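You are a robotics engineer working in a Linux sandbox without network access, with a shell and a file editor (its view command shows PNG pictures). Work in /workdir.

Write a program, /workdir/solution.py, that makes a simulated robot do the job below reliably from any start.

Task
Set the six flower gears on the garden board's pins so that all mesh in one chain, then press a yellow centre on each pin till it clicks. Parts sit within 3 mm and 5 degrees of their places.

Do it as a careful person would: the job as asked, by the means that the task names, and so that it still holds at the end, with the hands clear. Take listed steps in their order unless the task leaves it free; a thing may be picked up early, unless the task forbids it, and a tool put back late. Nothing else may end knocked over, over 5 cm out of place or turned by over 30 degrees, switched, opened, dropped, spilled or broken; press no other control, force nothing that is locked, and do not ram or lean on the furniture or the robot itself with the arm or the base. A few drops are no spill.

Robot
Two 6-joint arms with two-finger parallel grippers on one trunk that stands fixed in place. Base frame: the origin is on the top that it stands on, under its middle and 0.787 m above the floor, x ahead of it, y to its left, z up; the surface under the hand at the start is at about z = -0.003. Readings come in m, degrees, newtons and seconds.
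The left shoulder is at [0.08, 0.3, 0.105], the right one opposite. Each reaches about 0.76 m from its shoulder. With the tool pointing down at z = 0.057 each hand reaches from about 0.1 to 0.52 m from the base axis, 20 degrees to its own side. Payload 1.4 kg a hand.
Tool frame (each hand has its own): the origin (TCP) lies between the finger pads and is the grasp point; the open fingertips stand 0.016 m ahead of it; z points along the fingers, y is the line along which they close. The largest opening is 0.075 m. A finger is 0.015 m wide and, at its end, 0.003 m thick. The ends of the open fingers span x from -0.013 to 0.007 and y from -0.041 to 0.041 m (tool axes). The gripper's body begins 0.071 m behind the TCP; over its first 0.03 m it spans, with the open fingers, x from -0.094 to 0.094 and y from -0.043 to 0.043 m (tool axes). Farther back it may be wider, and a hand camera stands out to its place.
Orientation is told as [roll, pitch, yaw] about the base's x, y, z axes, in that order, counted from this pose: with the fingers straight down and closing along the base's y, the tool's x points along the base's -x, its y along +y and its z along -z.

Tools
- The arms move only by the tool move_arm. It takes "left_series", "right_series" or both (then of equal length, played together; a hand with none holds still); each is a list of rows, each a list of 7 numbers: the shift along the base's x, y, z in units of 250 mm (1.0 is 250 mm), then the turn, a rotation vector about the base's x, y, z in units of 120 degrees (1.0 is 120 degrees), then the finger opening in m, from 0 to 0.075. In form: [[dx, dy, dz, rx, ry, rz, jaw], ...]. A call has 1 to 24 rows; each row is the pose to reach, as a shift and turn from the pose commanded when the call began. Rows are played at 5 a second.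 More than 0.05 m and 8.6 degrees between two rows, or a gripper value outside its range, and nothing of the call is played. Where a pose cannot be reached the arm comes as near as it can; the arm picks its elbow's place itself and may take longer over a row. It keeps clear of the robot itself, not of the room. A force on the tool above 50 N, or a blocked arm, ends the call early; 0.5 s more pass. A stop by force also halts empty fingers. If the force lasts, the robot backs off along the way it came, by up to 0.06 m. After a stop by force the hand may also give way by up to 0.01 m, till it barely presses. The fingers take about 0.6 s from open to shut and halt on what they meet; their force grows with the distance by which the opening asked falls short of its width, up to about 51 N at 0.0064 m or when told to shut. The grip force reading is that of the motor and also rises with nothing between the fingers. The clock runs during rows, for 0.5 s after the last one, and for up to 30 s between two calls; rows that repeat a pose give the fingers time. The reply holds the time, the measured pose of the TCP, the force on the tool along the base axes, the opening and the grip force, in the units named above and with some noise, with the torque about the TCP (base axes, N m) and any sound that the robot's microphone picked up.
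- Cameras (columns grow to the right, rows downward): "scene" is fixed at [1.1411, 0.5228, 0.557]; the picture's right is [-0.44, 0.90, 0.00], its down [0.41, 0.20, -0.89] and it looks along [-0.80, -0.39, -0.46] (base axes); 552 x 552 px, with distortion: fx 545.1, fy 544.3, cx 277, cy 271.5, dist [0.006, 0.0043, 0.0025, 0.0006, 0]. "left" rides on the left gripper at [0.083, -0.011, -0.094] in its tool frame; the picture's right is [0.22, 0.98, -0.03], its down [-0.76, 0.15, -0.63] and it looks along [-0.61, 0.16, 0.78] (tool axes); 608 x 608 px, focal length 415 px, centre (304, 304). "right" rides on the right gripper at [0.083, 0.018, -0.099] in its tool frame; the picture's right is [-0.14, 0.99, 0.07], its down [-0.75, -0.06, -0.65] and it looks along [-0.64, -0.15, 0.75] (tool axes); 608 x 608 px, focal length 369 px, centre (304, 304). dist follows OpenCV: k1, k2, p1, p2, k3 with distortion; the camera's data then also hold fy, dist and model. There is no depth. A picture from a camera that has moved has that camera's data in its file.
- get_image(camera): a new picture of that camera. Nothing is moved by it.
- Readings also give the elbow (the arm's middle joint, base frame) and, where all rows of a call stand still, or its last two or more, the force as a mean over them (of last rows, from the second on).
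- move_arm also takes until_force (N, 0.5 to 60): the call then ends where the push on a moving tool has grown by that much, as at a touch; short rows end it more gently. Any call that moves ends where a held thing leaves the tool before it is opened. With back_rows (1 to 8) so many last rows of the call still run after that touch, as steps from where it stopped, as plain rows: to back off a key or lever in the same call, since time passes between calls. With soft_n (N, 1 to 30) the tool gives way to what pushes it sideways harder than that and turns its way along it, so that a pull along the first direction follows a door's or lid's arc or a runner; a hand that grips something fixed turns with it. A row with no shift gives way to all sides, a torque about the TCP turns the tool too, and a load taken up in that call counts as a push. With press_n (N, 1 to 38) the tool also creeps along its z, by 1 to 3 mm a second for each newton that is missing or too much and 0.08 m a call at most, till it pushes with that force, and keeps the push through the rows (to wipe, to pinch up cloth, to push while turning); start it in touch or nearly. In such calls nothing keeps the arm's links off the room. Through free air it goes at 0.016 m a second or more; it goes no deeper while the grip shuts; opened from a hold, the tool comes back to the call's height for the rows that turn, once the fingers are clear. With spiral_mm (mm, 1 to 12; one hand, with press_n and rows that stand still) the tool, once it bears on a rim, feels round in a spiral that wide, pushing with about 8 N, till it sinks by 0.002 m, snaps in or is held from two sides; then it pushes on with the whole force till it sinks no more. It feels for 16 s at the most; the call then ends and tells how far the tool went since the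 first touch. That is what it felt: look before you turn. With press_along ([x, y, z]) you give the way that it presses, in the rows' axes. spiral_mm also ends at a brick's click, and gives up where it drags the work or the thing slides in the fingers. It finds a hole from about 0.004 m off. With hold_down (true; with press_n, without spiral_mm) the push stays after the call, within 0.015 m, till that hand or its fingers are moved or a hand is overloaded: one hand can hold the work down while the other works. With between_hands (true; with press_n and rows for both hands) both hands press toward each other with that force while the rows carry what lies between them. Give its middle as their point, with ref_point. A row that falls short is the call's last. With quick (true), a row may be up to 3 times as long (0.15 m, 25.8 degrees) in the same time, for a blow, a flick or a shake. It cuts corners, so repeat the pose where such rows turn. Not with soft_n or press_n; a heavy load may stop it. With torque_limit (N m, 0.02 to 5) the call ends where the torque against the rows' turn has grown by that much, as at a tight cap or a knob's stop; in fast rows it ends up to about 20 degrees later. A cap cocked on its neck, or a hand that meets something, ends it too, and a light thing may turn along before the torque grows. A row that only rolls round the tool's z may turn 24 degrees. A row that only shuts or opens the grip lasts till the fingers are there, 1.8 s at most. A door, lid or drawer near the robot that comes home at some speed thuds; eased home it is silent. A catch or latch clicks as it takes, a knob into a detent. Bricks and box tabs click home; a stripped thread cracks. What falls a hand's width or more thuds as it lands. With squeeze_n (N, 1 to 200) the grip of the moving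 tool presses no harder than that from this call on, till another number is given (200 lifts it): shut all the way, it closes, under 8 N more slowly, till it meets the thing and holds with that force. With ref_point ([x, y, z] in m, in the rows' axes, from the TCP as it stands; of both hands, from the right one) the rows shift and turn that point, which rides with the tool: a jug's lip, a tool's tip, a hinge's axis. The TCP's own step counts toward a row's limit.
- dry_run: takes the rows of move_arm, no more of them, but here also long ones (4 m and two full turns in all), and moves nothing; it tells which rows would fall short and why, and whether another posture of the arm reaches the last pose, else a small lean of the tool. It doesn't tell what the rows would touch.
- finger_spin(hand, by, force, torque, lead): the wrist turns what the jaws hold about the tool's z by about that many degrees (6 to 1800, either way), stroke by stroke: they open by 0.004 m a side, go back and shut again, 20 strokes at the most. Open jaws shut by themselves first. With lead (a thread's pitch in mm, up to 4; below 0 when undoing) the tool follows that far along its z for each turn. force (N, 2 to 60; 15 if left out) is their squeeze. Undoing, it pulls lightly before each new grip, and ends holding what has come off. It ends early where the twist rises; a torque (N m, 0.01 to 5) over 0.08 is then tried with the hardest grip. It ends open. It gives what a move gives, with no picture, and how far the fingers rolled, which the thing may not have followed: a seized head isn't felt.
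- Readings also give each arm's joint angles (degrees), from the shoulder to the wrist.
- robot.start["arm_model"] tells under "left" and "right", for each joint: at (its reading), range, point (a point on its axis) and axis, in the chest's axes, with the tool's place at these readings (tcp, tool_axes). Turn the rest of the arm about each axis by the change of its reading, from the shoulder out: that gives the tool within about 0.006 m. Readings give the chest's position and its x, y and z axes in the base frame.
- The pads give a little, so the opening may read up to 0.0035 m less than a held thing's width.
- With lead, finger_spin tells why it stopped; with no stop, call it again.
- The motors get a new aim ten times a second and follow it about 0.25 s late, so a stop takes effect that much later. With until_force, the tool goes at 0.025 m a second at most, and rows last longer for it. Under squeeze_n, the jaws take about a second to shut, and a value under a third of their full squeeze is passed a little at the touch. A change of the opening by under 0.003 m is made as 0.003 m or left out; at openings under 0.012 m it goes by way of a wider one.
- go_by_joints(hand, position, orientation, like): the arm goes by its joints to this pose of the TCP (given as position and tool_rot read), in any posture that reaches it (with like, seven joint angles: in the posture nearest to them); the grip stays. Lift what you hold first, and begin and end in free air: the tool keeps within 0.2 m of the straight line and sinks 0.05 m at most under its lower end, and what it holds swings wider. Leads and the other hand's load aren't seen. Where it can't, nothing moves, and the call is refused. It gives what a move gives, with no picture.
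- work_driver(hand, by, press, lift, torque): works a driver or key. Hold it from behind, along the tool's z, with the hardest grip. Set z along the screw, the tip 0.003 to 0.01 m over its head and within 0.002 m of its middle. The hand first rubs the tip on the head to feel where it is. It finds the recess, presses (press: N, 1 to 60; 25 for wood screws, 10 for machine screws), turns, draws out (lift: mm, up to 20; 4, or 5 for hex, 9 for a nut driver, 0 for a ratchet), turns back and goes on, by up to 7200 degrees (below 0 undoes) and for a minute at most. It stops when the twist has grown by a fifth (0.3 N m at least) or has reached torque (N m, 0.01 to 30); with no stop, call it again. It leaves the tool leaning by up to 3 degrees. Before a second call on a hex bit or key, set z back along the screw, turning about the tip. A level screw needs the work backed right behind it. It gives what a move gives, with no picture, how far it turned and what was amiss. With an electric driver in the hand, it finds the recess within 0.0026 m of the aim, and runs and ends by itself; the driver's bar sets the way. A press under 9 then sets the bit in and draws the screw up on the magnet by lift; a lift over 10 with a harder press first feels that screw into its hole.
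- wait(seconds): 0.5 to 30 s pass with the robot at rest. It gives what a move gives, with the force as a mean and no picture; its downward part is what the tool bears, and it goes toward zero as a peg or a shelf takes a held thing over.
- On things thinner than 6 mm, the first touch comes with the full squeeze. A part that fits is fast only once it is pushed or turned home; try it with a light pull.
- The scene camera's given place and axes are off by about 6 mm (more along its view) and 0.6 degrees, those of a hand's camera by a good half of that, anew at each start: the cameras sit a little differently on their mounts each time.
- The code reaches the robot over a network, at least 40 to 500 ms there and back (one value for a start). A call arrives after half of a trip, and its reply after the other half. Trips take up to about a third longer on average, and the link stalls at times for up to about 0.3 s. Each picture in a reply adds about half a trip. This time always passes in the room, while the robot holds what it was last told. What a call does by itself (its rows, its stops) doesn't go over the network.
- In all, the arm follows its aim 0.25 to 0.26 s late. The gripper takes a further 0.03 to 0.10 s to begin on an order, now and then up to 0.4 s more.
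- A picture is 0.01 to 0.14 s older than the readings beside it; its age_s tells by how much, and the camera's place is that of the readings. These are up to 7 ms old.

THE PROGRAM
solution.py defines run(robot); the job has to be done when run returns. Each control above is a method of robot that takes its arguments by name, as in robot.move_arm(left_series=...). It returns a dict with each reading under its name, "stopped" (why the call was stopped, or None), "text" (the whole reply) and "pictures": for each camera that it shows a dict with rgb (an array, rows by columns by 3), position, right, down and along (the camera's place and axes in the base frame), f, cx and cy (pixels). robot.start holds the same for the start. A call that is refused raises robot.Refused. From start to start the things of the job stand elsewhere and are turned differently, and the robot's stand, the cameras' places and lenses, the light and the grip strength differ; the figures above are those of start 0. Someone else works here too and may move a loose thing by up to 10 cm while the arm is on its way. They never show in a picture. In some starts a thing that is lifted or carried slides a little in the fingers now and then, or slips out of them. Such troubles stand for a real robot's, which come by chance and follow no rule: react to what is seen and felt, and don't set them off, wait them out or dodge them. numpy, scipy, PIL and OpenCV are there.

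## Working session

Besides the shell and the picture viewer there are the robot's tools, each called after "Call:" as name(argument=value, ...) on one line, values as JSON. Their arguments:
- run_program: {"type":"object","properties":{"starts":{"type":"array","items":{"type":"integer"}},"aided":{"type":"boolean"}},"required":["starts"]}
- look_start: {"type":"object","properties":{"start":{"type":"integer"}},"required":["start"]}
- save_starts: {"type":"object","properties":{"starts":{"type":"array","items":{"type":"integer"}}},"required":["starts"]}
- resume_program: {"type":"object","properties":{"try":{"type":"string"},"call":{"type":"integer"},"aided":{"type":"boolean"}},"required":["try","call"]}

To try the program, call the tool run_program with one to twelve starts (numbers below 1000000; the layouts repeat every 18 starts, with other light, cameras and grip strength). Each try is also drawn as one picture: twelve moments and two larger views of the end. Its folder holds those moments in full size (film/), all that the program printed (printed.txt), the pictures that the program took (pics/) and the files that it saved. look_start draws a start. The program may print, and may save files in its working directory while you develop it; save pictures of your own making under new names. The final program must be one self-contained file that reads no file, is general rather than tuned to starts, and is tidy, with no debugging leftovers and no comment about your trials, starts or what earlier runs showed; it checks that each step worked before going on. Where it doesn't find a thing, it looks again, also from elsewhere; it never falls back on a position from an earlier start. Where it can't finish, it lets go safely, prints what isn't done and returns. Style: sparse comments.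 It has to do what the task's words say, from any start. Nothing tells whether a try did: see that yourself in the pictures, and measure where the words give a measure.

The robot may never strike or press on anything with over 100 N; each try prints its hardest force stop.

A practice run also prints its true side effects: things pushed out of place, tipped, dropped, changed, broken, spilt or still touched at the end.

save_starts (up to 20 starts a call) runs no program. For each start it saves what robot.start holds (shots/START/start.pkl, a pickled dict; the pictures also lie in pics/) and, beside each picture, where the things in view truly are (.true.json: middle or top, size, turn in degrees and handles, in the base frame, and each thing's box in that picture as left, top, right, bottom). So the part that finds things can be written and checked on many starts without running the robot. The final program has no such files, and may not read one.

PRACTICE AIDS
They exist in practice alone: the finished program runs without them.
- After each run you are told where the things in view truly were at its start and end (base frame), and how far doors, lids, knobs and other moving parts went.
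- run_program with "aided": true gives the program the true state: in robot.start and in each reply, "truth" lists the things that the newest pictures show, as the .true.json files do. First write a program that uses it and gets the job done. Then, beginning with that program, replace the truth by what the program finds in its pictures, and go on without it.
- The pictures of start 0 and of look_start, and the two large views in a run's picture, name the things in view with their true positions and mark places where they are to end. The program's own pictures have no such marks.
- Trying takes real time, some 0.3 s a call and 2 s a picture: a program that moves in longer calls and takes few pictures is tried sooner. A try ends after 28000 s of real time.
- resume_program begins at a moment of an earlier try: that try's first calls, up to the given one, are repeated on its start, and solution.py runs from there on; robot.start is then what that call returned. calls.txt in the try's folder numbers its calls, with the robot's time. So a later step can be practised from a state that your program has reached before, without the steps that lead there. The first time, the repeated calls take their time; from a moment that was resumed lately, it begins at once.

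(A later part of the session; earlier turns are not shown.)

```bash
cd /workdir && cat src/arm.py src/room.py
```

```text
# ---------------------------------------------------------------- the arms

OPEN = 0.075
LIMITS = np.array([[-125, 100], [-60, 112], [20, 168], [-85, 85], [30, 150], [-112, 112]])
READY = np.array([0, 25, 75, 80, 90, 0.0])
STIFFNESS = np.array([80, 80, 80, 10, 10, 10]) * RAD
FOOT_SLACK = 11 * MM


def within_limits(q, margin):
    return q is not None and ((q > LIMITS[:, 0] + margin) & (q < LIMITS[:, 1] - margin)).all()


def string_of_balls(a, b, radius, count):
    return np.c_[np.linspace(a, b, count), np.full(count, radius)]


def gripper_balls(width, eye):
    corners = [box((back, (back + front) / 2, front), (0, thick), (z,)) * MM + [0, width / 2, 0]
               for z, back, front, thick in FINGER_SECTIONS]
    finger = np.vstack([np.linspace(a, b, n) for a, b, n in zip(corners, corners[1:], (5, 3, 2))]).reshape(-1, 3)
    fingers = np.vstack([finger, finger * [1, -1, 1]])
    body = box((-0.08, -0.04, 0), (-0.04, 0, 0.04), (-0.078,))
    return np.vstack([np.c_[fingers, np.zeros(len(fingers))], np.c_[body, np.full(len(body), 0.025)],
                      string_of_balls([-0.044, 0, -0.11], [-0.044, 0, -0.19], 0.036, 3),
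                      np.r_[eye[:3, 3] - 0.008 * eye[:3, 2], 0.018]])


class Arm:
    """Postures are joint readings; poses are where the tool truly is, by the calibration."""

    def __init__(self, robot, side):
        self.robot, self.side = robot, side
        self.chain = Chain(robot.start["arm_model"][side], np.array(robot.start["chest position"]))
        self.error, self.trim = np.zeros(len(Chain.ERROR_SPREAD)), np.zeros(6)
        self.jaw, self.held, self.grip = OPEN, None, None
        self.sweeps, self.clicked = 0, False
        self.note(robot.start)
        self.aim = self.first = self.q
        view = View(robot.start["pictures"][side])
        self.mount = find_mount(view, inv(self.chain.forward(self.q)[0]) @ view.pose, self.width)

    def listen(self, reply):
        self.clicked |= any(word in str(reply.get("heard")) for word in ("snap", "click"))
        return reply

    def note(self, reply):
        roll, pitch, yaw = reply[self.side + "_tool_rot"]
        axes = spin(yaw) @ rot([0, pitch * RAD, 0]) @ rot([roll * RAD, 0, 0]) @ FINGERS_DOWN
        coarse = np.array(reply[self.side + "_joint angles"])[Chain.JOINTS]
        fine = self.chain.solve(frame(axes, reply[self.side + "_position"]), coarse)
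        self.q = coarse if fine is None else fine
        self.width, self.push = reply[self.side + "_width"], reply[self.side + "_contact_force"][2]
        dbg.reply(self, reply)

    def pose(self, q=None):
        return self.chain.true_pose(self.q if q is None else q, self.error)

    def posture(self, goal, near=None, margin=0.0):
        """The joint readings that give the pose goal, or None."""
        if near is None:
            near = READY + np.eye(6)[0] * bearing(goal[:3, 3] - self.chain.foot) * self.chain.axis[0, 2]
        q = self.chain.readings_for(goal, self.error, near)
        if within_limits(q, margin) and self.room_at_foot(q) > 3 * MM * margin:
            return q if within_limits(self.chain.solve(goal, q), margin) else None
        return None

    def room_at_foot(self, q):
        ends = apply(self.chain.forward(q)[0], [self.mount[:3, 3], np.zeros(3)])
        return clearance(np.c_[ends, [0.1, 0.1]], [solid(self.chain.foot, 0.115, 0)])

    def reach(self, goal):
        """The posture for goal; at the edge of the arm's reach the tool leans a little."""
        axis = np.cross(unit(flat3(goal[:3, 3]) - self.chain.foot), UP)
        for lean in (0, 1.5, 3, 5, 8, -3):
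            q = self.posture(frame(rot(axis * lean * RAD) @ goal[:3, :3], goal[:3, 3]), margin=-2.5)
            if q is not None:
                return q
        raise Trouble(f"the {self.side} hand can't reach {goal[:3, 3].round(3)}")

    def balls(self, q, gripper):
        """Centres and radii of balls that fill the arm; gripper has those in the tool's frame."""
        T, p, _ = self.chain.forward(q + self.chain.offsets(q, self.error))
        stand = self.chain.stand(self.error)
        T, p = stand @ T, apply(stand, p)
        links = [string_of_balls(p[1], p[2], 0.04, 6)[1:], string_of_balls(p[2], p[3], 0.042, 6), np.r_[p[4], 0.055]]
        return np.vstack([np.c_[apply(T, gripper[:, :3]), gripper[:, 3]]] + links)

    def gripper(self):
        balls = gripper_balls(max(self.width, self.jaw), self.mount)
        if self.held is None:
            return balls
        skin = apply(self.grip, cylinder(self.held.radius, 0, self.held.height / 2))
        return np.vstack([balls, np.c_[skin, np.zeros(len(skin))], np.r_[self.grip[:3, 3], 0]])

    def look(self):
        view = View(self.listen(self.robot.get_image(camera=self.side))["pictures"][self.side], self)
        view.update()
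        view.hide([apply(inv(self.mount), hull) for hull in gripper_hulls(self.width)])
        return view

    def grips(self, part):
        return abs(self.width + 1.2 * MM - part.grip_width) < 3 * MM

    def held_hulls(self):
        return [apply(inv(self.mount) @ self.grip, hull) for hull in self.held.hulls()] if self.held else []

    def play(self, postures):
        """Commands one posture a row."""
        postures = self.steps([self.aim, postures[0]], 0.04) + postures[1:]
        for first in range(0, len(postures), 24):
            part = postures[first:first + 24]
            origin = self.chain.forward(self.aim)[0]
            poses = [self.chain.forward(q)[0] for q in part]
            rows = [np.r_[(T - origin)[:3, 3] / 0.25,
                          rotvec(T[:3, :3] @ origin[:3, :3].T) / RAD / 120, self.jaw].tolist()
                    for T in poses]
            try:
                reply = self.listen(self.robot.move_arm(**{self.side + "_series": rows}))
            except self.robot.Refused as refusal:
                raise Trouble(f"a move was refused: {refusal}")
            self.note(reply)
            self.aim = self.q if reply["stopped"] else self.last_aim([self.aim] + part, reply["text"])
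            if reply["stopped"] or "out of reach" in reply["text"]:
                raise Trouble(f"the {self.side} hand was stopped: {reply['stopped'] or 'out of reach'}")

    def last_aim(self, postures, text):
        """The posture that stands commanded after a call; a row that fell short has ended it."""
        short = re.search(r"row (\d+):.*?short by ([\d.]+) m", text)
        if not short:
            return postures[-1]
        a, b = postures[int(short[1]) - 1:][:2]
        return b + (a - b) * min(float(short[2]) / (length((self.pose(a) - self.pose(b))[:3, 3]) + 1e-6), 1)

    def steps(self, stations, step):
        """Postures along straight lines in joint space, no more than step apart at the tool."""
        postures = []
        for a, b in zip(stations, stations[1:]):
            speeds = np.array([(b - a) * RAD @ self.chain.motions(q)[1] for q in np.linspace(a, b, 4)])
            count = max(length(speeds[:, :3]).max() / step, length(speeds[:, 3:]).max() / (7 * RAD), 1)
            postures += list(np.linspace(a, b, math.ceil(count) + 1)[1:])
        return postures

    def lifted(self, q, height, reach):
        """A posture over q at that height and within that reach, with as little extra lean as it takes."""
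        T = self.pose(q)
        out = flat3(T[:3, 3]) - self.chain.foot
        for extra in range(0, 50, 6):
            axes = rot(np.cross(unit(out), UP) * extra * RAD) @ T[:3, :3]
            for radius in min(length(out), reach) - np.array([0, 0.03, 0.06]):
                found = self.posture(frame(axes, self.chain.foot + unit(out) * radius + UP * max(height, T[2, 3])), q)
                if found is not None:
                    return found
        return q

    def route(self, goal, solids):
        """The lowest way to the posture goal that keeps clear of solids, or None."""
        gripper, best = self.gripper(), None
        ends = [self.balls(q, gripper) for q in (self.q, goal)]
        gaps = [clearance(end, solids) for end in ends]
        straight = [(0, 1)] if min(end[0, 2] for end in ends) > 0.06 else []
        for height, reach in straight + list(product((0.11, 0.14, 0.18, 0.24, 0.3), (1, 0.4, 0.3))):
            over = [self.lifted(q, height, reach) for q in (self.q, goal)] if height else []
            postures = self.steps([self.aim] + over + [goal], 0.025 if self.held else 0.035)
            spare = 1.0
            for q in postures:
                balls = self.balls(q, gripper)
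                needed = min([0.02] + [gap + 0.2 * length(balls[0] - end[0]) - 0.004 for gap, end in zip(gaps, ends)])
                spare = min(spare, clearance(balls, solids) - needed, 3 * (self.room_at_foot(q) + 0.008))
            if best is None or spare > best[0]:
                best = spare, postures
            if spare >= 0:
                break
        return best[1] if best[0] > -0.018 else None

    def travel(self, goal, solids):
        postures = self.route(goal, solids)
        if postures is None:
            raise Trouble(f"no free way for the {self.side} arm")
        self.trim = np.zeros(6)
        self.play(postures + [goal])

    def glide(self, goal, step=6 * MM):
        """Goes straight to the pose goal."""
        start = self.pose()
        shift, turn = (goal - start)[:3, 3], rotvec(goal[:3, :3] @ start[:3, :3].T)
        count = math.ceil(max(length(shift) / step, length(turn) / (3 * RAD), 1))
        trim = self.trim * (shift[2] < 0)
        self.play([self.reach(frame(rot(turn * t) @ start[:3, :3], start[:3, 3] + shift * t)) + trim
                   for t in np.arange(1, count + 1) / count])

    def settle(self, goal):
        """Comes down onto goal with a fading wobble, so that the joints' friction leaves the same small error."""
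        q, over = self.reach(goal), self.reach(raised(goal, 8 * MM))
        course = [(1, 0.7), (1, -0.6), (0.85, 0.45), (0.7, -0.3), (0.55, 0.2), (0.4, -0.1), (0.2, 0), (0, 0)]
        postures = [q + (over - q) * up + wobble * np.array([1, 0, 1, 1.5, 1.5, 1.5]) + self.trim
                    for up, wobble in course]
        self.play(self.steps([self.aim, postures[0]], 0.015) + postures[1:])
        self.trim = np.clip(self.trim + 0.6 * (q - self.q), -1.5, 1.5)

    def pressing(self, place, force):
        """The aim that pushes straight down at place: each soft joint leads by its torque over its stiffness."""
        q = self.reach(place)
        true = self.chain.solve(place, q)
        return q + np.clip(-force * self.chain.motions(true)[1][:, 2] / STIFFNESS,
                           LIMITS[:, 0] - 2.5 - np.minimum(q, true), LIMITS[:, 1] + 2.5 - np.maximum(q, true))

    def press(self, place, force):
        way = self.steps([self.aim, self.pressing(place, force)], 8 * MM)
        way = [q for q in way if self.room_at_foot(q) > -FOOT_SLACK] or [self.aim]
        self.play(way + way[-1:] * 2)

    def set_jaw(self, jaw):
        self.jaw = float(np.clip(jaw, 0, OPEN))
        self.play([self.aim] * 2)


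def solid(place, top, radius, half=(0, 0), yaw=0.0):
    """An upright rounded box that reaches down without end."""
    return [place[0], place[1], top, radius, half[0], half[1], math.cos(yaw * RAD), math.sin(yaw * RAD)]


def clearance(balls, solids):
    x, y, top, radius, half_x, half_y, cos, sin = np.asarray(solids).T
    dx, dy = balls[:, :1] - x, balls[:, 1:2] - y
    u, v = np.abs(dx * cos + dy * sin) - half_x, np.abs(dy * cos - dx * sin) - half_y
    beside = np.hypot(np.maximum(u, 0), np.maximum(v, 0)) + np.minimum(np.maximum(u, v), 0) - radius
    above = balls[:, 2:3] - top
    gaps = np.hypot(np.maximum(beside, 0), np.maximum(above, 0)) + np.minimum(np.maximum(beside, above), 0)
    return (gaps - balls[:, 3:]).min()


# ---------------------------------------------------------------- what is on the table

SWIVEL = np.eye(6)[0]
NEAR_SWEEP, FAR_SWEEP = np.array([0, -18, 94, 83, 58, 110.0]), np.array([0, 15, 55, 80, 120, -105.0])
SWEEP = [NEAR_SWEEP + SWIVEL * a for a in range(-100, 39, 23)] + [FAR_SWEEP + SWIVEL * a for a in range(55, -26, -20)]
PARKED = np.array([-25, -8, 80, 80, 90, 0.0])
MAST = solid((0.02, 0), 1.0, 0.05)
RIM_HEIGHT = 11 * MM


def table_grid(step):
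    return np.stack(np.meshgrid(np.arange(-0.05, 0.85, step), np.arange(-0.85, 0.85, step)), -1)


def mosaic(views, images, grid, z):
    """The mean of images over the views, laid on the level z."""
    total, weight = 0, 0.3
    for view, image in zip(views, images):
        uv = view.project(flat3(grid, z))
        seen = view.sees(uv)[..., None]
        total, weight = total + sample(image, uv).reshape(grid.shape[:2] + (-1,)) * seen, weight + seen
    return (total / weight).astype(np.float32)


def blobs(image, radius):
    """How far each place stands out from its surroundings, along the line where it does so least."""
    smooth, ways = blur(image, radius / 3), np.round(circle(8)[:4, :2] * 1.6 * radius).astype(int)
    return smooth - np.max([np.roll(smooth, way, (0, 1)) + np.roll(smooth, -way, (0, 1)) for way in ways], axis=0) / 2


def tall_things(views, table):
    """Heights over a grid of what stands up: places that, seen from any side, hide the table behind them."""
    grid = table_grid(0.008)

    def shades():
        return (np.log(blur(view.smooth, 2) + 25) for view in views)

    def layer(images, z):
        spots = [view.project(flat3(grid, z)) for view in views]
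        return (np.array([sample(image, uv) for image, uv in zip(images, spots)]),
                np.array([view.sees(uv) for view, uv in zip(views, spots)]))

    def middle(colours, seen):
        ranked = np.sort(np.where(seen[..., None], colours, 9), axis=0)
        return np.take_along_axis(ranked, (seen.sum(0) // 2)[None, ..., None], 0)[0]

    def differs(change):
        return length(change - 0.7 * change.mean(-1, keepdims=True))

    colours, seen = layer(shades(), table)
    gains = np.zeros((len(views), 1, 1, 3), np.float32)
    for _ in range(4):
        ground = middle(colours - gains, seen)
        gains[:, 0, 0] = [np.median((c - ground)[s], axis=0) if s.any() else np.zeros(3) for c, s in zip(colours, seen)]
    odd = []
    for view, shade, gain in zip(views, shades(), gains):
        pixels = np.stack(np.meshgrid(*map(np.arange, view.size)), -1)
        cells = (view.on_plane(pixels, table)[..., :2] - grid[0, 0]) / 0.008
        odd.append(np.clip(differs(shade - gain - sample(ground, cells)) / 0.1 - 1, 0, 1))
    levels, evidence = np.arange(0.04, 0.24, 0.012), []
    for level in levels:
        values, seen = layer(odd, table + level)
        evidence.append(blur((values * seen).sum(0) / (seen.sum(0) + 1), 0.8) - 0.42)
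    standing = np.cumsum(evidence, axis=0)
    heights = levels[(standing >= 0.9 * standing.max(0)).argmax(0)]
    return grid, heights * (standing[:5].max(0) > 0.3) * (standing.max(0) > 0.6)


def count_near(pose, others, distance):
    return sum(length((pose - other)[:2, 3]) < distance for other in others)
< truncated lines 305-366 >
... 3], self.table)
        rim = box((item.part.radius, 0.04), (-0.03, 0.03), (0, RIM_HEIGHT))
        hulls = [apply(pose, hull) for other, pose in self.placed([item]) if other.kind is item.kind
                 for hull in other.part.hulls()]
        hulls += [apply(frame(spin(wall), place), rim) for wall in item.walls
                  if abs(wrap(wall - bearing(view.pose[:3, 3] - place))) < 75]
        view.hide([apply(inv(view.pose), hull) for hull in hulls])
        return view

    def screened(self, view, pose):
        """The view without the pins, hubs and centres that stand between the camera and a part at pose."""
        board, view = self.board, copy(view)
        hulls = [apply(board.pose, cylinder(PIN_RADIUS, HUB_TOP, board.pin_height) + pin) for pin in board.pins]
        hulls += [apply(place, hull) for item, place in self.placed() if length((place - pose)[:3, 3]) > 12 * MM
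                  for hull in item.part.hulls()[isinstance(item.part, Gear):]]
        view.hide([apply(inv(view.pose), hull) for hull in hulls if hull[:, 2].max() > pose[2, 3] + 12 * MM
                   and length(hull.mean(0) - view.pose[:3, 3]) < length((pose - view.pose)[:3, 3])])
        return view

    def handiest(self, place=None):
        """The arms, led by the one nearest to place or, with no place, the one that is out at work."""
        if place is None:
            return sorted(self.arms, key=lambda arm: -length(arm.q - PARKED))
        return sorted(self.arms, key=lambda arm: length(place - arm.chain.foot))

    def park(self, arm):
        if np.abs(arm.q - PARKED).max() > 5:
            arm.travel(PARKED, self.solids())

    def go(self, arm, posture, without=()):
        for other in self.arms:
            if other is not arm:
                self.park(other)
        arm.travel(posture, self.solids(without))

    def sweep(self, arm):
        """Views of all the table on the arm's side; each sweep takes them from other places than the one before."""
        views, shift = [], (0, 9, -7)[arm.sweeps % 3]
        arm.sweeps += 1
        for posture in SWEEP + shift * SWIVEL:
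            if arm.route(posture, self.solids()):
                self.go(arm, posture)
                views.append(arm.look())
        return views

    def peer(self, arm, target, roll, nearest):
        """A view of target, from no nearer than nearest, with the wrist rolled; None if there is no place for it."""
        gripper, solids, yaw = arm.gripper(), self.solids(), bearing(target - arm.chain.foot)
        for farther, aside, lean, sideways in product((0, 0.05, 0.1, 0.16, 0.24), (0, 0.25, -0.25),
                                                      range(0, 41, 10), (0.2, 0)):
            axes = tool_axes(yaw, lean) @ rot([sideways * roll * RAD, 0, 0]) @ spin(roll)
            sight = unit(np.array([aside, -0.3, 1])) * (nearest + farther)
            goal = frame(axes, target - axes @ apply(arm.mount, sight))
            if goal[2, 3] > self.lowest_look and (goal @ arm.mount)[2, 3] - target[2] > 0.5 * length(sight):
                q = arm.posture(goal)
                if q is not None and clearance(arm.balls(q, gripper), solids) > 0.03 and arm.route(q, solids):
                    self.go(arm, q)
                    return arm.look()
        return None

    def spot_board(self, views):
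        """The board's rough place: where most of the table is green."""
        grid = table_grid(0.01)
        green = blur(mosaic(views, (looks_green(v).astype(np.float32) for v in views), grid, BOARD_HEIGHT), 6)
        if green.max() < 0.15:
            raise Trouble("the garden board isn't in view")
        return flat3(grid.reshape(-1, 2)[green.argmax()], BOARD_HEIGHT)

    def map_board(self, views, spot):
        """Starts the map from the fullest view of the board and adds the others."""
        rectangles = sorted(((*print_rectangle(v, spot), v) for v in views), key=lambda r: -r[0])
        rectangles = [r for r in rectangles if r[0] > 0.15 * rectangles[0][0]]
        if not rectangles:
            raise Trouble("the garden board isn't in view")
        full = [r for r in rectangles if r[0] > 0.9 * rectangles[0][0]]
        _, pose, scale, first = min(full, key=lambda r: length(r[3].pose[:3, 3] - spot))
        board = self.board = Board(pose, scale)
        sight = board.locate(first, board.locate(first, inv(pose) @ first.pose, 0.02, 5).camera, 0.015, 4)
        board.absorb(sight)
        self.sights, waiting = [sight], [r[3] for r in rectangles if r[3] is not first]
        for shift, turn in ((0.03, 5), (0.01, 2)):
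            waiting = [view for view in waiting if not self.add_sight(view, shift, turn)]
            board.adjust(self.sights, 2)
            self.calibrate()

    def add_sight(self, view, shift, turn):
        board = self.board
        view.update()
        sight = board.recognise(view, board.pose, shift, turn)
        if not sight:
            return False
        board.absorb(sight)
        self.sights.append(sight)
        if len(self.sights) in (2, 4, 7):
            board.adjust(self.sights, 1)
        return True

    def calibrate(self):
        """Fits the arms' errors and the board's size so that all sights agree on one level board."""
        count = len(Chain.ERROR_SPREAD)
        spread = np.r_[Chain.ERROR_SPREAD, Chain.ERROR_SPREAD, 0.01, 0.1]
        doubt = np.array([np.hypot(board_doubt(s), np.r_[[0.4 * MM + 0.001 * length(s.camera[:3, 3])] * 3, [0.002] * 3])
                          for s in self.sights])

        def residuals(y):
            x, poses = y * spread, []
            for s in self.sights:
                arm, seen = s.view.arm, inv(s.camera)
                error = x[self.arms.index(arm) * count:][:count]
                seen[:3, 3] *= 1 + x[-1]
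                T = arm.chain.true_pose(s.view.q, error) @ arm.mount @ seen
                poses.append(np.r_[T[:3, 3] - UP * (0.02 + x[-2]), T[2, :2], bearing(T[:3, 0]) * RAD])
            poses = np.array(poses)
            # Only changes from sight to sight count sideways, so a board that was moved makes one outlier.
            slides = wrap(np.diff(poses, axis=0), 2 * math.pi) / np.hypot(doubt[1:], doubt[:-1])
            # In its first posture a tool lies within a few millimetres of where it is read.
            firsts = [(arm.chain.true_pose(arm.first, x[k * count:][:count]) - arm.chain.forward(arm.first)[0])[:3, 3]
                      for k, arm in enumerate(self.arms)]
            data = np.r_[(poses / doubt)[:, 2:5].ravel(), slides[:, [0, 1, 5]].ravel()]
            return data, np.r_[y, np.ravel(firsts) / 0.004]

        y = np.r_[self.arms[0].error, self.arms[1].error, 0, 0] / spread
        y, _ = fit(lambda y: (residuals(y)[0] / 6, y), y, 4, 1e-3)
        y, _ = fit(residuals, y, 6, 1e-3)
        dbg('calibrate', len(self.sights), residuals(y)[0].std())
        x = y * spread
        self.arms[0].error, self.arms[1].error = x[:count], x[count:2 * count]
        self.board.rescale(1 + x[-1])
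        self.board.pose[2, 3] = 0.02 + x[-2]
        for s in self.sights:
            s.camera[:3, 3] *= 1 + x[-1]
            s.view.update()
        self.board.place(self.sights[-1])

    def find(self, views, part, hints):
        """The places where the views show such a part, best first; hints are where one was lost."""
        grid, found, single = table_grid(0.003), [], isinstance(part, Gear)
        colour = mosaic(views, (part.colour(view) for view in views), grid, self.table + 0.014)[..., 0]
        distance = np.min([length(grid - view.pose[:2, 3]) for view in views], axis=0)
        spots = maxima(blobs(colour, part.radius / 0.003) / (1 + (distance / 0.4) ** 4), 0.02, 7)
        for place in hints + [grid[row, col] for col, row in spots[:5 if single and not hints else 20]]:
            match = self.confirm(views, part, frame(None, self.ground(flat3(place))), 1 + bool(hints))
            if match and all(length((match.pose - other.pose)[:2, 3]) > 1.5 * part.radius for other in found):
                found.append(match)
            if match and single and match.quality > 0.6:
                return [match]
        return sorted(found, key=lambda f: -f.quality)

    def confirm(self, views, part, guess, loose):
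        def handicap(view):
            hidden = 1 - view.sees(view.project(apply(guess, circle(12) * (part.radius + 0.01)))).mean()
            way = view.pose[:3, 3] - guess[:3, 3]
            return way @ way / way[2] + hidden + (hidden > 0.5)

        fits = []
        for view in sorted((v for v in views if handicap(v) < 1.3), key=handicap)[:3]:
            match = part.locate(view, Guess(view, guess, (0.016, 0.016, 0.004), part.rocking), loose)
            fits.append(Record(**vars(match), view=view) if match else Record(quality=0))
            if len(fits) == 2 and max(f.quality for f in fits) < 0.4:
                break
        fits.sort(key=lambda f: -f.quality)
        quality = np.mean([f.quality for f in fits[:2]]) if fits else 0
        if quality < 0.3:
            return None
        part, view = fits[0].part, fits[0].view
        pose = view.between(fits[0].pose, self.table, self.board.pose[2, 3] + self.board.pin_height)
        return Record(part=part, pose=pose, quality=quality, walls=part.walls(view, pose))

    def renew(self, views):
        """Updates where the loose items lie."""
        def in_view(pose):
            return any(v.sees(v.project(pose[:3, 3]), 30) and length((v.pose - pose)[:3, 3]) < 0.45 for v in views)

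        loose, views = [item for item in self.items if item.seat is None], [copy(view) for view in views]
        for view in views:
            view.hide([apply(inv(view.pose) @ pose, item.part.hulls()[-1]) for item, pose in self.placed(loose)])
        for part in dict.fromkeys(item.kind for item in loose):
            mine = [item for item in loose if item.kind is part]
            found = self.find(views, part, [i.last_place for i in mine if i.pose is None and i.last_place is not None])
            dbg('found', part.name, [(round(float(f.quality), 2), f.part.turn) for f in found[:8]])
            taken = [self.board.pose @ item.seat for item in self.items if item.seat is not None and item.kind is part]
            taken += [item.pose for item in loose
                      if part is self.cap and item.kind is not part and item.pose is not None]
            options = [f for f in found if f.quality > part.fair + 0.05 * count_near(f.pose, self.mirages, 0.012)]
            options += [Record(**vars(i), quality=0.65 if in_view(i.pose) else 2) for i in mine if i.pose is not None]
            for item in mine:
                item.pose, item.last_place = None, item.last_place if item.pose is None else item.pose[:3, 3]
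            for option in sorted(options, key=lambda o: -o.quality):
                if mine and not count_near(option.pose, taken, 1.5 * part.radius):
                    place = option.pose[:3, 3]
                    item = min(mine, key=lambda i: math.inf if i.last_place is None else length(i.last_place - place))
                    mine.remove(item)
                    item.part, item.pose, item.walls = option.part, option.pose, option.walls
                    item.missed = count_near(item.pose, self.mirages, 0.012) > 0
                    taken.append(item.pose)

    def seek(self, lost):
        """Looks for any of the lost items: round their last places, then all over the table."""
        views = []
        for item in lost:
            item.sought = True
        for place in [item.last_place for item in lost if item.last_place is not None] + [None]:
            for arm in self.handiest(place):
                more = self.sweep(arm) if place is None else [self.peer(arm, place, roll, 0.28) for roll in (-80, 80)]
                if any(more):
                    views += filter(None, more)
                    self.renew(views)
                if any(item.pose is not None for item in lost):
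                    return
        raise Trouble(f"the {lost[0].part.name} is nowhere to be seen")

    def seek_board(self):
        board = self.board
        for arm, roll in product(self.handiest(), (80, -80, 0, 50, -50)):
            view = self.peer(arm, board.pose[:3, 3], roll, 0.33)
            if view is None:
                continue
            view.hide(arm.held_hulls())
            area, pose, _ = print_rectangle(view, board.pose[:3, 3])
            if area:
                yaw = bearing(board.pose[:, 0])
                pose = frame(spin(yaw + wrap(bearing(pose[:, 0]) - yaw, 90)), pose[:3, 3])
                for guess in [board.pose] + [pose @ frame(spin(turn)) for turn in (0, 180, 90, -90)]:
                    sight = board.recognise(view, guess, 0.03, 5)
                    if sight:
                        dbg('board found', view.number, len(sight.seen), len(sight.uv))
                        return board.place(sight)
                board.pose = pose
        raise Trouble("the garden board isn't in view")

    def survey(self):
        self.board = None
        for arm in self.arms:
            arm.play(arm.steps([arm.aim, arm.lifted(arm.q, 0.2, 1), arm.lifted(arm.q, 0.3, 1)], 0.035))
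        views = self.sweep(self.arms[0]) + self.sweep(self.arms[1])
        spot = self.spot_board(views)
        views += filter(None, [self.peer(arm, spot, roll, 0.33)
                               for arm in self.arms[::-1] for roll in (-100, -65, 65, 100)])
        self.map_board(views, spot)
        board = self.board
        board.choose_pins(self.sights)
        self.table = board.pose[2, 3] - BOARD_HEIGHT * board.pin_height / PIN_HEIGHT
        for view in views:
            view.update()
        self.gears, self.cap = [Gear(colour, board.part_scale()) for colour in board.colours], Cap(board.part_scale())
        self.items = [Item(part) for part in self.gears + [self.cap] * len(board.pins)]
        self.renew(views)
        self.find_clutter(views)

    def find_clutter(self, views):
        grid, heights = tall_things(views, self.table)
        cells = flat3(grid)
        known = self.board.beyond(cells) < 0.012
        for item in self.items:
            if item.pose is not None:
                known |= length(cells - flat3(item.pose[:3, 3])) < item.part.radius + 0.015
        for arm in self.arms:
            known |= length(cells - arm.chain.foot) < 0.09
        count, labels = cv2.connectedComponents(((heights > 0) & ~known).astype(np.uint8))
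        self.clutter, self.lowest_look = [], 0.1
        for cell in (labels == k for k in range(1, count)):
            centre, size, angle = cv2.minAreaRect(grid[cell].astype(np.float32))
            if cell.sum() >= 4:
                self.clutter.append(solid(centre, self.table + np.percentile(heights[cell], 70), 0.006,
                                          np.array(size) / 2, angle))
        dbg('clutter', np.round(self.clutter, 2)[:, [0, 1, 2, 4, 5]].tolist() if self.clutter else '')
```

```bash
cd /workdir && cat src/parts.py; sed -n 68,135p src/room.py
```

```text
# ---------------------------------------------------------------- gears and centres

MODULE = 5 * MM
DISC, HUB_TOP, HUB_RADIUS, BORE_RADIUS = 7.4 * MM, 20.2 * MM, 10.95 * MM, 4.35 * MM
CRANK_ARM, CRANK_RADIUS, CRANK_TOP = 28 * MM, 5.7 * MM, 34 * MM
TOOTH = np.array([[-6.25, 3.0], [0.0, 3.2], [4.0, 1.1]]) * MM
STRIPE = np.array([12.2, -1.3, 1.35]) * MM
CAP_RADIUS, CAP_WALL, CAP_TOP = 10.5 * MM, 10 * MM, 17 * MM
GEARS = {"white": (8, None), "blue": (10, 213), "pink": (11, 326), "orange": (12, 22), "purple": (14, 270),
         "red": (16, 355)}
CRANKED = "red"
# The tilts at which a fallen centre comes to rest, and by how much one grip tips it back.
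RIGHTING = {86: 71, 126: 40, 180: 88}
STRIPE_EDGE, TOP_EDGE, OUTLINE, HUB_EDGE, BORE_EDGE = range(5)


def hue_match(view, hue, width):
    return np.exp(-(((view.hue - hue + 180) % 360 - 180) / width) ** 4)


class Guess:
    """A part's likely pose in the camera's frame; it may be off by reach along axes and by tilt (rad) about them."""

    def __init__(self, view, pose, reach, tilt, axes=np.eye(3)):
        self.pose, self.axes = inv(view.pose) @ pose, view.pose[:3, :3].T @ axes
        self.reach, self.tilt = np.array(reach), tilt
        self.pixels_per_mm = view.f[0] * MM / length(self.pose[:3, 3])

    def shifts(self, step, most=1.0):
        spans = np.minimum(self.reach[:2], most)
        return box(*[np.linspace(-s, s, 2 * math.ceil(s / step) + 1) for s in spans], (0,)) @ self.axes.T

    def misfit(self, pose):
        tilt = self.pose[:3, :2] @ (pose[:3, 2] @ self.pose[:3, 1::-1] * [-1, 1])
        return np.r_[(pose - self.pose)[:3, 3] @ self.axes / self.reach, tilt @ self.axes / self.tilt]


class Gear:
    fair, rocking, tip_gap, turn, lying = 0.5, 0.18, 3.5 * MM, 0, False

    def __init__(self, colour, scale):
        self.name, self.scale = colour + " gear", scale
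        self.teeth, self.hue = GEARS[colour]
        self.crank = colour == CRANKED
        self.step = 2 * math.pi / self.teeth
        pitch = self.teeth * MODULE / 2
        self.radius, self.height = (pitch + TOOTH[2, 0]) * scale[0], HUB_TOP * scale[2]
        self.grip_width, self.grip_floor, self.seat_height = 2 * HUB_RADIUS * scale[0], DISC * scale[2], 1.5 * MM
        self.opening = self.grip_width + 16 * MM
        flank = TOOTH + [pitch, 0]
        self.outline = self.around(np.vstack([flank * [1, -1], flank[::-1]]))
        self.posts = [cylinder(HUB_RADIUS, DISC, HUB_TOP) * scale]
        if self.crank:
            self.posts.append(cylinder(CRANK_RADIUS, DISC, CRANK_TOP, CRANK_ARM) * scale)

        middle, half = (pitch + STRIPE[1] + STRIPE[0]) / 2, (pitch + STRIPE[1] - STRIPE[0]) / 2
        a = np.arange(0, 360, 30) * RAD
        stripe = self.around(np.c_[middle + half * np.cos(a), STRIPE[2] * np.sin(a)], DISC)
        stripe_way = self.around(np.c_[-half * np.sin(a), STRIPE[2] * np.cos(a)])
        side = np.roll(self.outline, -1, 0) - self.outline
        tip = np.arange(len(side)) % 6 == 2
        rim = np.vstack([(self.outline + t * side)[m] for t, m in ((0.3, ~tip), (0.7, ~tip), (0.5, tip))])
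        rim_way = np.vstack([side[~tip], side[~tip], side[tip]])
        ring, ring_way = circle(24), circle(24, math.pi / 2)
        groups = [(stripe, stripe_way, STRIPE_EDGE), (rim + UP * DISC * scale, rim_way, TOP_EDGE),
                  (rim, rim_way, OUTLINE), ((ring * HUB_RADIUS + UP * HUB_TOP) * scale, ring_way, HUB_EDGE),
                  ((ring * BORE_RADIUS + UP * (HUB_TOP - MM)) * scale, ring_way, BORE_EDGE)]
        self.edge = np.vstack([g[0] for g in groups])
        self.way = np.vstack([g[1] / np.linalg.norm(g[1], axis=1, keepdims=True) for g in groups])
        self.group = np.concatenate([[g[2]] * len(g[0]) for g in groups])

        between = np.array([math.cos(self.step / 2), math.sin(self.step / 2)])
        self.probes = [self.around([[middle + k * half, 0] for k in (-0.5, 0.1, 0.65)], DISC),
                       self.around([[pitch + 2 * MM, 0]], DISC),
                       self.around([between * (pitch + MM), [pitch + 8 * MM, 0]], DISC),
                       (circle(5) * 2 * MM + UP * (HUB_TOP - MM)) * scale]

    def around(self, xy, z=0.0):
        return np.vstack([flat3(xy, z) @ rot(UP * k * self.step).T for k in range(self.teeth)]) * self.scale

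    def hulls(self):
        return [cylinder(self.radius * 1.02, 0, self.grip_floor)] + self.posts

    def colour(self, view):
        if self.hue is None:
            low = view.smooth.min(2)
            return np.clip(np.log((low + 10) / blur(low + 10, 25)) * 3, 0, 1) * np.clip(2.5 - 7 * view.sat, 0, 1)
        floor = {22: 0.4, 355: 0.35}.get(self.hue, 0.15)
        return hue_match(view, self.hue, 17 if floor > 0.2 else 26) * np.clip((view.sat - floor) / 0.25, 0, 1)

    def walls(self, view, pose):
        return []

    def stripes(self, view):
        """An image in which the petals' stripes are bright."""
        r, g, b = cv2.split(np.log(view.smooth + 25))
        return 4 * ((r + g) / 2 - b) if self.hue is None else {213: r, 22: b}.get(self.hue, g)

    def search(self, view, guess, tilts):
        """Likely poses near the guess, by a template's score."""
        size = guess.pixels_per_mm
        stripes, colour, shade = self.stripes(view), blur(self.colour(view), 0.8 * size), np.log(view.val + 10)
        ridge = np.clip((blur(stripes, 0.9 * size) - blur(stripes, 2.5 * size)) / 0.12, -1, 1)
        hole = np.clip((blur(shade, 5 * size) - blur(shade, 1.5 * size)) / 0.2, -1, 1)
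        maps = [m * view.clear for m in (ridge, 0.5 * colour - 0.25, 0.25 - 0.5 * colour, 0.2 * hole)]

        def best(centre, spins, shifts):
            R = np.array([centre[:3, :3] @ rot(UP * s) for s in spins])
            score = 0
            for image, points in zip(maps, self.probes):
                p = (points @ R.transpose(0, 2, 1) + centre[:3, 3]).astype(np.float32)
                score = score + sample(image, view.pixels(p[:, None] + shifts[:, None].astype(np.float32))).mean(2)
            i, j = np.unravel_index(score.argmax(), score.shape)
            return score[i, j], frame(R[i], centre[:3, 3] + shifts[j])

        spins = (np.arange(8) - 4) / 8 * self.step
        found = [best(guess.pose, spins, guess.shifts(1.6 * MM))]
        for tilt in tilts:
            level, reach = (found[0][1], 6 * MM) if length(tilt) < 0.3 else (guess.pose, 16 * MM)
            found.append(best(level @ frame(rot(tilt), UP * self.radius * length(tilt)),
                              spins, guess.shifts(1.6 * MM, reach)))
        found.sort(key=lambda f: -f[0])
        return [best(p, spins[1:] / 4, guess.shifts(0.7 * MM, 1.4 * MM))[1] for _, p in found[:3]]

    def turn_to_crank(self, view, pose):
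        wood = hue_match(view, 38, 24) * (view.sat > 0.2) * view.clear
        post = np.array([[CRANK_ARM, 0, z] for z in np.linspace(DISC + 2 * MM, CRANK_TOP, 9)]) * self.scale
        side = unit(np.cross(pose[:3, 2], pose[:3, 3])) * CRANK_RADIUS * self.scale[0]
        lanes = np.array([-1.5, -0.6, 0, 0.6, 1.5])[:, None, None] * side
        weights = np.outer([-3, 2, 2, 2, -3], np.linspace(2, 0.3, 9))
        options = [pose @ frame(rot(UP * k * self.step)) for k in range(self.teeth)]
        return max(options, key=lambda p: (sample(wood, view.pixels(apply(p, post) + lanes)) * weights).sum())

    def refine(self, view, start, guess):
        stripes, colour, size, x = self.stripes(view), self.colour(view), guess.pixels_per_mm, np.zeros(11)
        for reach, noise in ((max(3, 2 * size), 1.0), (max(2.5, 1.2 * size), 0.6), (2, 0.4), (2, 0.4)):
            pose = nudged(start, x)
            uv, n = view.normals(apply(pose, self.edge), -self.way @ pose[:3, :3].T)
            body = np.zeros(view.clear.shape, np.uint8)
            for z in np.linspace(0, self.grip_floor, 9):
                cv2.fillPoly(body, [np.round(view.pixels(apply(pose, self.outline + UP * z))).astype(np.int32)], 1)
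            posts = [grow(view.cover([apply(pose, p)]), 2) for p in self.posts]
            use = view.sees(uv) & ((self.group >= HUB_EDGE) | ~view.lookup(posts[0], uv))
            use &= (self.group != OUTLINE) | ~view.lookup(body > 0, uv + 2 * n)
            if self.crank:
                use &= ~view.lookup(posts[1], uv)
            if use.mean() < 0.25 or use[self.group == STRIPE_EDGE].mean() < 0.1:
                return None
            uv, n, group, points = uv[use], n[use], self.group[use], self.edge[use]
            steps = np.arange(-reach, reach + 0.1, 0.25)
            line, half = uv[:, None] + steps[:, None] * n[:, None], 0.8 * n[:, None]
            inner, outer = sample(view.smooth, line - half), sample(view.smooth, line + half)
            response = np.linalg.norm(inner - outer, axis=2) / (inner.mean((1, 2)) + 20)[:, None]
            for kind, image in ((STRIPE_EDGE, stripes), (BORE_EDGE, -view.val),
                                (OUTLINE, colour if self.hue else None)):
                if image is not None:
                    rows = group == kind
                    fall = sample(image, (line - half)[rows]) - sample(image, (line + half)[rows])
                    response[rows] = fall if kind == STRIPE_EDGE and not self.hue else response[rows] * (fall > 0)
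            offset, height = peak(response, steps)
            good = (height > 0.06) & (np.abs(offset) < reach - 0.4)
            edge = uv + offset[:, None] * n
            sigma = noise * np.array([1, 1.5, 2, 1.5, 1.5])[group]

            def residuals(y):
                moved = nudged(start, y)
                miss = ((view.pixels(apply(moved, points)) - edge) * n).sum(1) + y[6:][group]
                return (miss / sigma)[good], np.r_[guess.misfit(moved), y[6:] / 0.3]

            x, _ = fit(residuals, x, 3)
        close = np.zeros(len(good), bool)
        close[good] = np.abs(residuals(x)[0] * sigma[good]) < 0.45 + 0.12 * size
        quality = (close[group == STRIPE_EDGE].mean() + close[group != STRIPE_EDGE].mean()) / 2
        return Record(part=self, pose=view.pose @ nudged(start, x), quality=quality, seen=use.mean())

    def locate(self, view, guess, loose=0):
        """The gear's match near the guess, or None; it may lie on a rim if loose is 1, on anything if it is 2."""
        slope = 5.5 * MM / self.radius
        on_rim = np.vstack([circle(8) * slope, circle(4) * slope / 2])
        steep = np.vstack([circle(9) * 0.35, circle(12) * 0.55])
        best = None
        for options in ([], on_rim, steep)[:1 + loose]:
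            for pose in self.search(view, guess, options):
                if self.crank and loose:
                    pose = self.turn_to_crank(view, pose)
                found = self.refine(view, pose, guess)
                if found and (best is None or found.quality > best.quality):
                    best = found
            if best and best.quality > 0.7:
                break
        return best


class Cap:
    """A centre in one of the ways it can rest: turn is its tilt from upright, the dome going toward x."""
    name, crank = "yellow centre", False
    fair, rocking, tip_gap = 0.55, 0.01, 2 * MM

    def __init__(self, scale, turn=0, forms=None):
        self.turn, self.lying, self.forms = turn, 0 < turn < 180, forms or [self]
        self.radius, self.tall = CAP_RADIUS * scale[0], CAP_TOP * scale[2]
        self.grip_width, self.grip_floor, self.seat_height = 2 * self.radius, 0.0, 22.5 * MM * scale[2]
        dome = [(CAP_RADIUS * math.cos(a), CAP_WALL + (CAP_TOP - CAP_WALL) * math.sin(a))
                for a in np.linspace(0, 1.5, 10)]
        self.shape = np.vstack([circle(48) * r + UP * z for r, z in [(CAP_RADIUS, 0.0)] + dome]) * scale
        self.body = self.resting(turn)
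        self.skin = apply(self.body, self.shape)
        self.opening, self.height = self.grip_width + 12 * MM, self.skin[:, 2].max()
        if not turn:
            self.forms += [Cap(scale, other, self.forms) for other in RIGHTING]

    def resting(self, turn):
        R = rot([0, turn * RAD, 0])
        return frame(R, flat3(-R[:, 2] * self.tall / 2, -(self.shape @ R[2]).min()))

    def hulls(self):
        return [self.skin[::3]]

    def colour(self, view):
        return hue_match(view, 50, 20) * view.sat

    def walls(self, view, pose):
        """Bearings from the centre to straight edges that run close by it, such as a tray's rim."""
        view, shade, out = copy(view), np.log(view.smooth + 20), circle(72)[:, None, None]
        view.hide([apply(inv(view.pose) @ pose, self.skin)])
        lines = pose[:3, 3] + MM * (5 * UP + out * np.arange(9, 22)[:, None, None]
                                    + np.cross(UP, out) * np.arange(-27, 28, 3)[:, None])
        inner, outer = (view.project(lines + side * MM * out) for side in (-1.2, 1.2))
        seen = view.sees(inner) & view.sees(outer)
        step = np.ma.array(sample(shade, outer) - sample(shade, inner), mask=np.stack([~seen] * 3, -1))
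        strength = (length(np.ma.median(step, axis=2).filled(0)) * (seen.sum(2) > 7)).max(1)
        strongest = np.max([np.roll(strength, k) for k in range(-10, 11)], axis=0)
        return (5 * np.flatnonzero((strength == strongest) & (strength > 0.3))).tolist()

    def edges(self, view, pose):
        """Points on the outline, and their pixels and normals."""
        uv = view.pixels(apply(pose, self.skin))
        hull = cv2.convexHull(uv.astype(np.float32), returnPoints=False)[:, 0]
        hull = np.r_[hull, hull[0]]
        way = np.r_[0, np.cumsum(length(np.diff(uv[hull], axis=0)))]
        points = np.array([np.interp(np.arange(48) * way[-1] / 48, way, c) for c in self.skin[hull].T]).T
        return points, *view.normals(apply(pose, points),
                                     unit(np.roll(points, -1, 0) - np.roll(points, 1, 0)) @ pose[:3, :3].T)

    def search(self, view, guess, colour):
        _, uv, n = self.edges(view, guess.pose)
        shifts, middle = guess.shifts(MM), apply(guess.pose, UP * self.height / 2)
        zoom = middle[2] / (middle + shifts)[:, 2, None, None]
        uv = view.pixels(middle + shifts)[:, None] + (uv - view.pixels(middle)) * zoom
        gap = (0.6 + 0.6 * guess.pixels_per_mm) * n
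        across, along = (length(sample(view.smooth, uv - g) - sample(view.smooth, uv + g))
                         for g in (gap, gap[:, ::-1] * [1, -1]))
        contrast = np.clip(5 * (sample(colour, uv - gap) - sample(colour, uv + gap)), -1, 1)
        score = (contrast + (across - along) / (across + along + 8)) * view.sees(uv)
        return frame(None, shifts[score.sum(1).argmax()]) @ guess.pose

    def refine(self, view, guess, colour, holes):
        start, size, x = self.search(view, guess, colour), guess.pixels_per_mm, np.zeros(6)
        for span in (2 + size, 2 + size / 2, 2):
            points, uv, n = self.edges(view, nudged(start, x))
            steps = np.arange(-span, span + 0.1, 0.25)
            line, half = uv[:, None] + steps[:, None] * n[:, None], 0.8 * n[:, None]
            fall = sample(colour, line - 4 * half) - sample(colour, line + 4 * half)
            across, along = (length(sample(view.smooth, line - h) - sample(view.smooth, line + h))
                             for h in (half, half[..., ::-1] * [1, -1]))
            if self.turn:
                # The chamfer round the open end is a strong edge too, but the colour goes on beyond it.
                across += 180 * (sample(colour, line - half) - sample(colour, line + half))
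            offset, height = peak(np.maximum(across - along, 0) * np.clip(0.6 + 3 * fall, 0, 1), steps)
            use = view.sees(uv)
            good = use & (height > 2) & (np.abs(offset) < span - 0.4)
            if good.sum() < 10:
                return None
            edge = uv + offset[:, None] * n

            def residuals(y):
                miss = ((view.pixels(apply(nudged(start, y), points)) - edge) * n).sum(1)
                return miss[good] / 0.7, np.r_[guess.misfit(nudged(start, y)), y[5] / (0.2 if self.lying else 1e-3)]

            x, _ = fit(residuals, x, 3)
        close = np.zeros(len(good))
        close[good] = np.exp(-(residuals(x)[0] * 0.7 / (0.7 + 0.12 * size)) ** 2)
        filled = np.clip(sample(colour, 0.5 * (uv + uv.mean(0)))[use].mean() / 0.4, 0, 1)
        body = nudged(start, x) @ self.body
        bore_shows = unit(body[:3, 3]) @ body[:3, 2]
        if bore_shows > 0.3:
            filled *= np.interp(sample(holes, view.pixels(apply(body, circle(6) * 2 * MM))).mean(),
                                (0.15, 0.4), (0.6, 1.1))
        elif bore_shows < 0.1:
            inside = np.vstack([uv + share * (uv.mean(0) - uv) for share in (0.5, 0.7, 0.9)])
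            filled *= np.interp((sample(holes, inside) * view.sees(inside)).max(), (0.35, 0.5), (1, 0.6))
        return Record(part=self, pose=view.pose @ nudged(start, x), quality=filled * close[use].mean(), seen=use.mean())

    def locate(self, view, guess, loose=0):
        """The match of a centre near the guess, or None; a loose one may lie any way up."""
        filled = cv2.morphologyEx(view.val, cv2.MORPH_CLOSE, np.ones((2 * int(4.5 * guess.pixels_per_mm) + 3,) * 2))
        images = self.colour(view), 1 - (view.val + 5) / (filled + 5)
        first = self.refine(view, guess, *images)
        if not (loose and first and first.quality > 0.15):
            return first
        reach = (8 * MM, 8 * MM, 3 * MM)
        others = [form.refine(view, Guess(view, first.pose @ frame(spin(yaw)), reach, self.rocking), *images)
                  for form in self.forms for yaw in (range(0, 360, 30) if form.lying else (0,))]
        return max(filter(None, [first] + others),
                   key=lambda m: m.quality * (1 if m.part is self else m.seen * min(m.quality + 0.1, 0.9)))
    return grid, heights * (standing[:5].max(0) > 0.3) * (standing.max(0) > 0.6)


def count_near(pose, others, distance):
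    return sum(length((pose - other)[:2, 3]) < distance for other in others)


def part_solids(part, pose):
    hulls = [apply(pose, hull) for hull in part.hulls()]
    return [solid(h.mean(0), h[:, 2].max(), length((h - h.mean(0))[:, :2]).max()) for h in hulls]


class Item:
    """A gear or centre: pose is where it lies, if that is known; seat is its pose on the board once it is on a pin."""

    def __init__(self, part):
        self.kind, self.part, self.pose, self.seat = part, part, None, None
        self.last_place, self.walls, self.failed_yaws = None, [], []
        self.missed = self.put_down = self.sought = False

    def lose(self, place, put_down=False):
        self.pose, self.seat, self.last_place, self.failed_yaws = None, None, place, []
        self.put_down, self.sought = put_down, False

    def hindrance(self, yaw, lean):
        """A cost for gripping across a rim, in a way that has failed, or with the camera too low to see the item."""
        across = sum(np.clip(3 * abs(wrap(yaw - wall, 180)) - 15, 0, 70) for wall in self.walls)
        failed = sum(max(70 - 2 * abs(wrap(yaw - bad, 180)), 0) for bad in self.failed_yaws)
        behind_rim = any(abs(wrap(wall - yaw)) > 120 for wall in self.walls)
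        return across + failed + 4 * max(lean - (10 if self.missed else 25 if behind_rim else 90), 0)


class Room:
    def __init__(self, arms):
        self.arms, self.board, self.sights = arms, None, []
        self.table, self.items, self.mirages, self.vacated = 0.0, [], [], []
        self.clutter, self.lowest_look = [], 0.25

    def placed(self, without=()):
        """The items whose places are known, with their poses."""
        poses = [(item, item.pose if item.seat is None else self.board.pose @ item.seat) for item in self.items]
        return [(item, pose) for item, pose in poses if pose is not None and item not in without]

    def solids(self, without=()):
        board, found = self.board, [MAST, solid((0, 0), self.table - 0.003, 2)] + self.clutter
        if board:
            found.append(solid(board.pose[:, 3], board.pose[2, 3], 0.004, board.half, bearing(board.pose[:, 0])))
            found += [solid(p, p[2] + board.pin_height, PIN_RADIUS) for p in apply(board.pose, board.pins)]
        return found + [s for item, pose in self.placed(without) for s in part_solids(item.part, pose)]

    def ground(self, place):
        """The point under place where a part would lie: on a seated gear, the board, the table or a tray."""
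        discs = [pose[2, 3] + DISC for item, pose in self.placed() if item.seat is not None
                 and isinstance(item.part, Gear) and length(place[:2] - pose[:2, 3]) < item.part.radius]
        level = self.board.pose[2, 3] if self.board.beyond(place) < 0 else self.table + 0.003
        return flat3(place, max(discs, default=level))

    def free_spots(self, item):
        """Level places where item can be put down: where gears lay, and on the board."""
        board, solids = self.board, self.solids([item])
        spots = self.vacated + list(apply(board.pose, box(*[np.linspace(-h, h, 7) for h in board.half - 0.02], (0,))))
        ring = np.c_[np.vstack([circle(24) * r for r in np.linspace(0, item.part.radius + 0.01, 7)]), np.zeros(7 * 24)]
        return [spot for spot in spots if clearance(ring + [*spot + UP * 4 * MM, 0], solids) > 0]

    def singled_out(self, view, item):
        """The view without the other items of that kind, and without the rims that may stand before item."""
        view, place = copy(view), flat3(item.pose[:3, 3], self.table)
        rim = box((item.part.radius, 0.04), (-0.03, 0.03), (0, RIM_HEIGHT))
```

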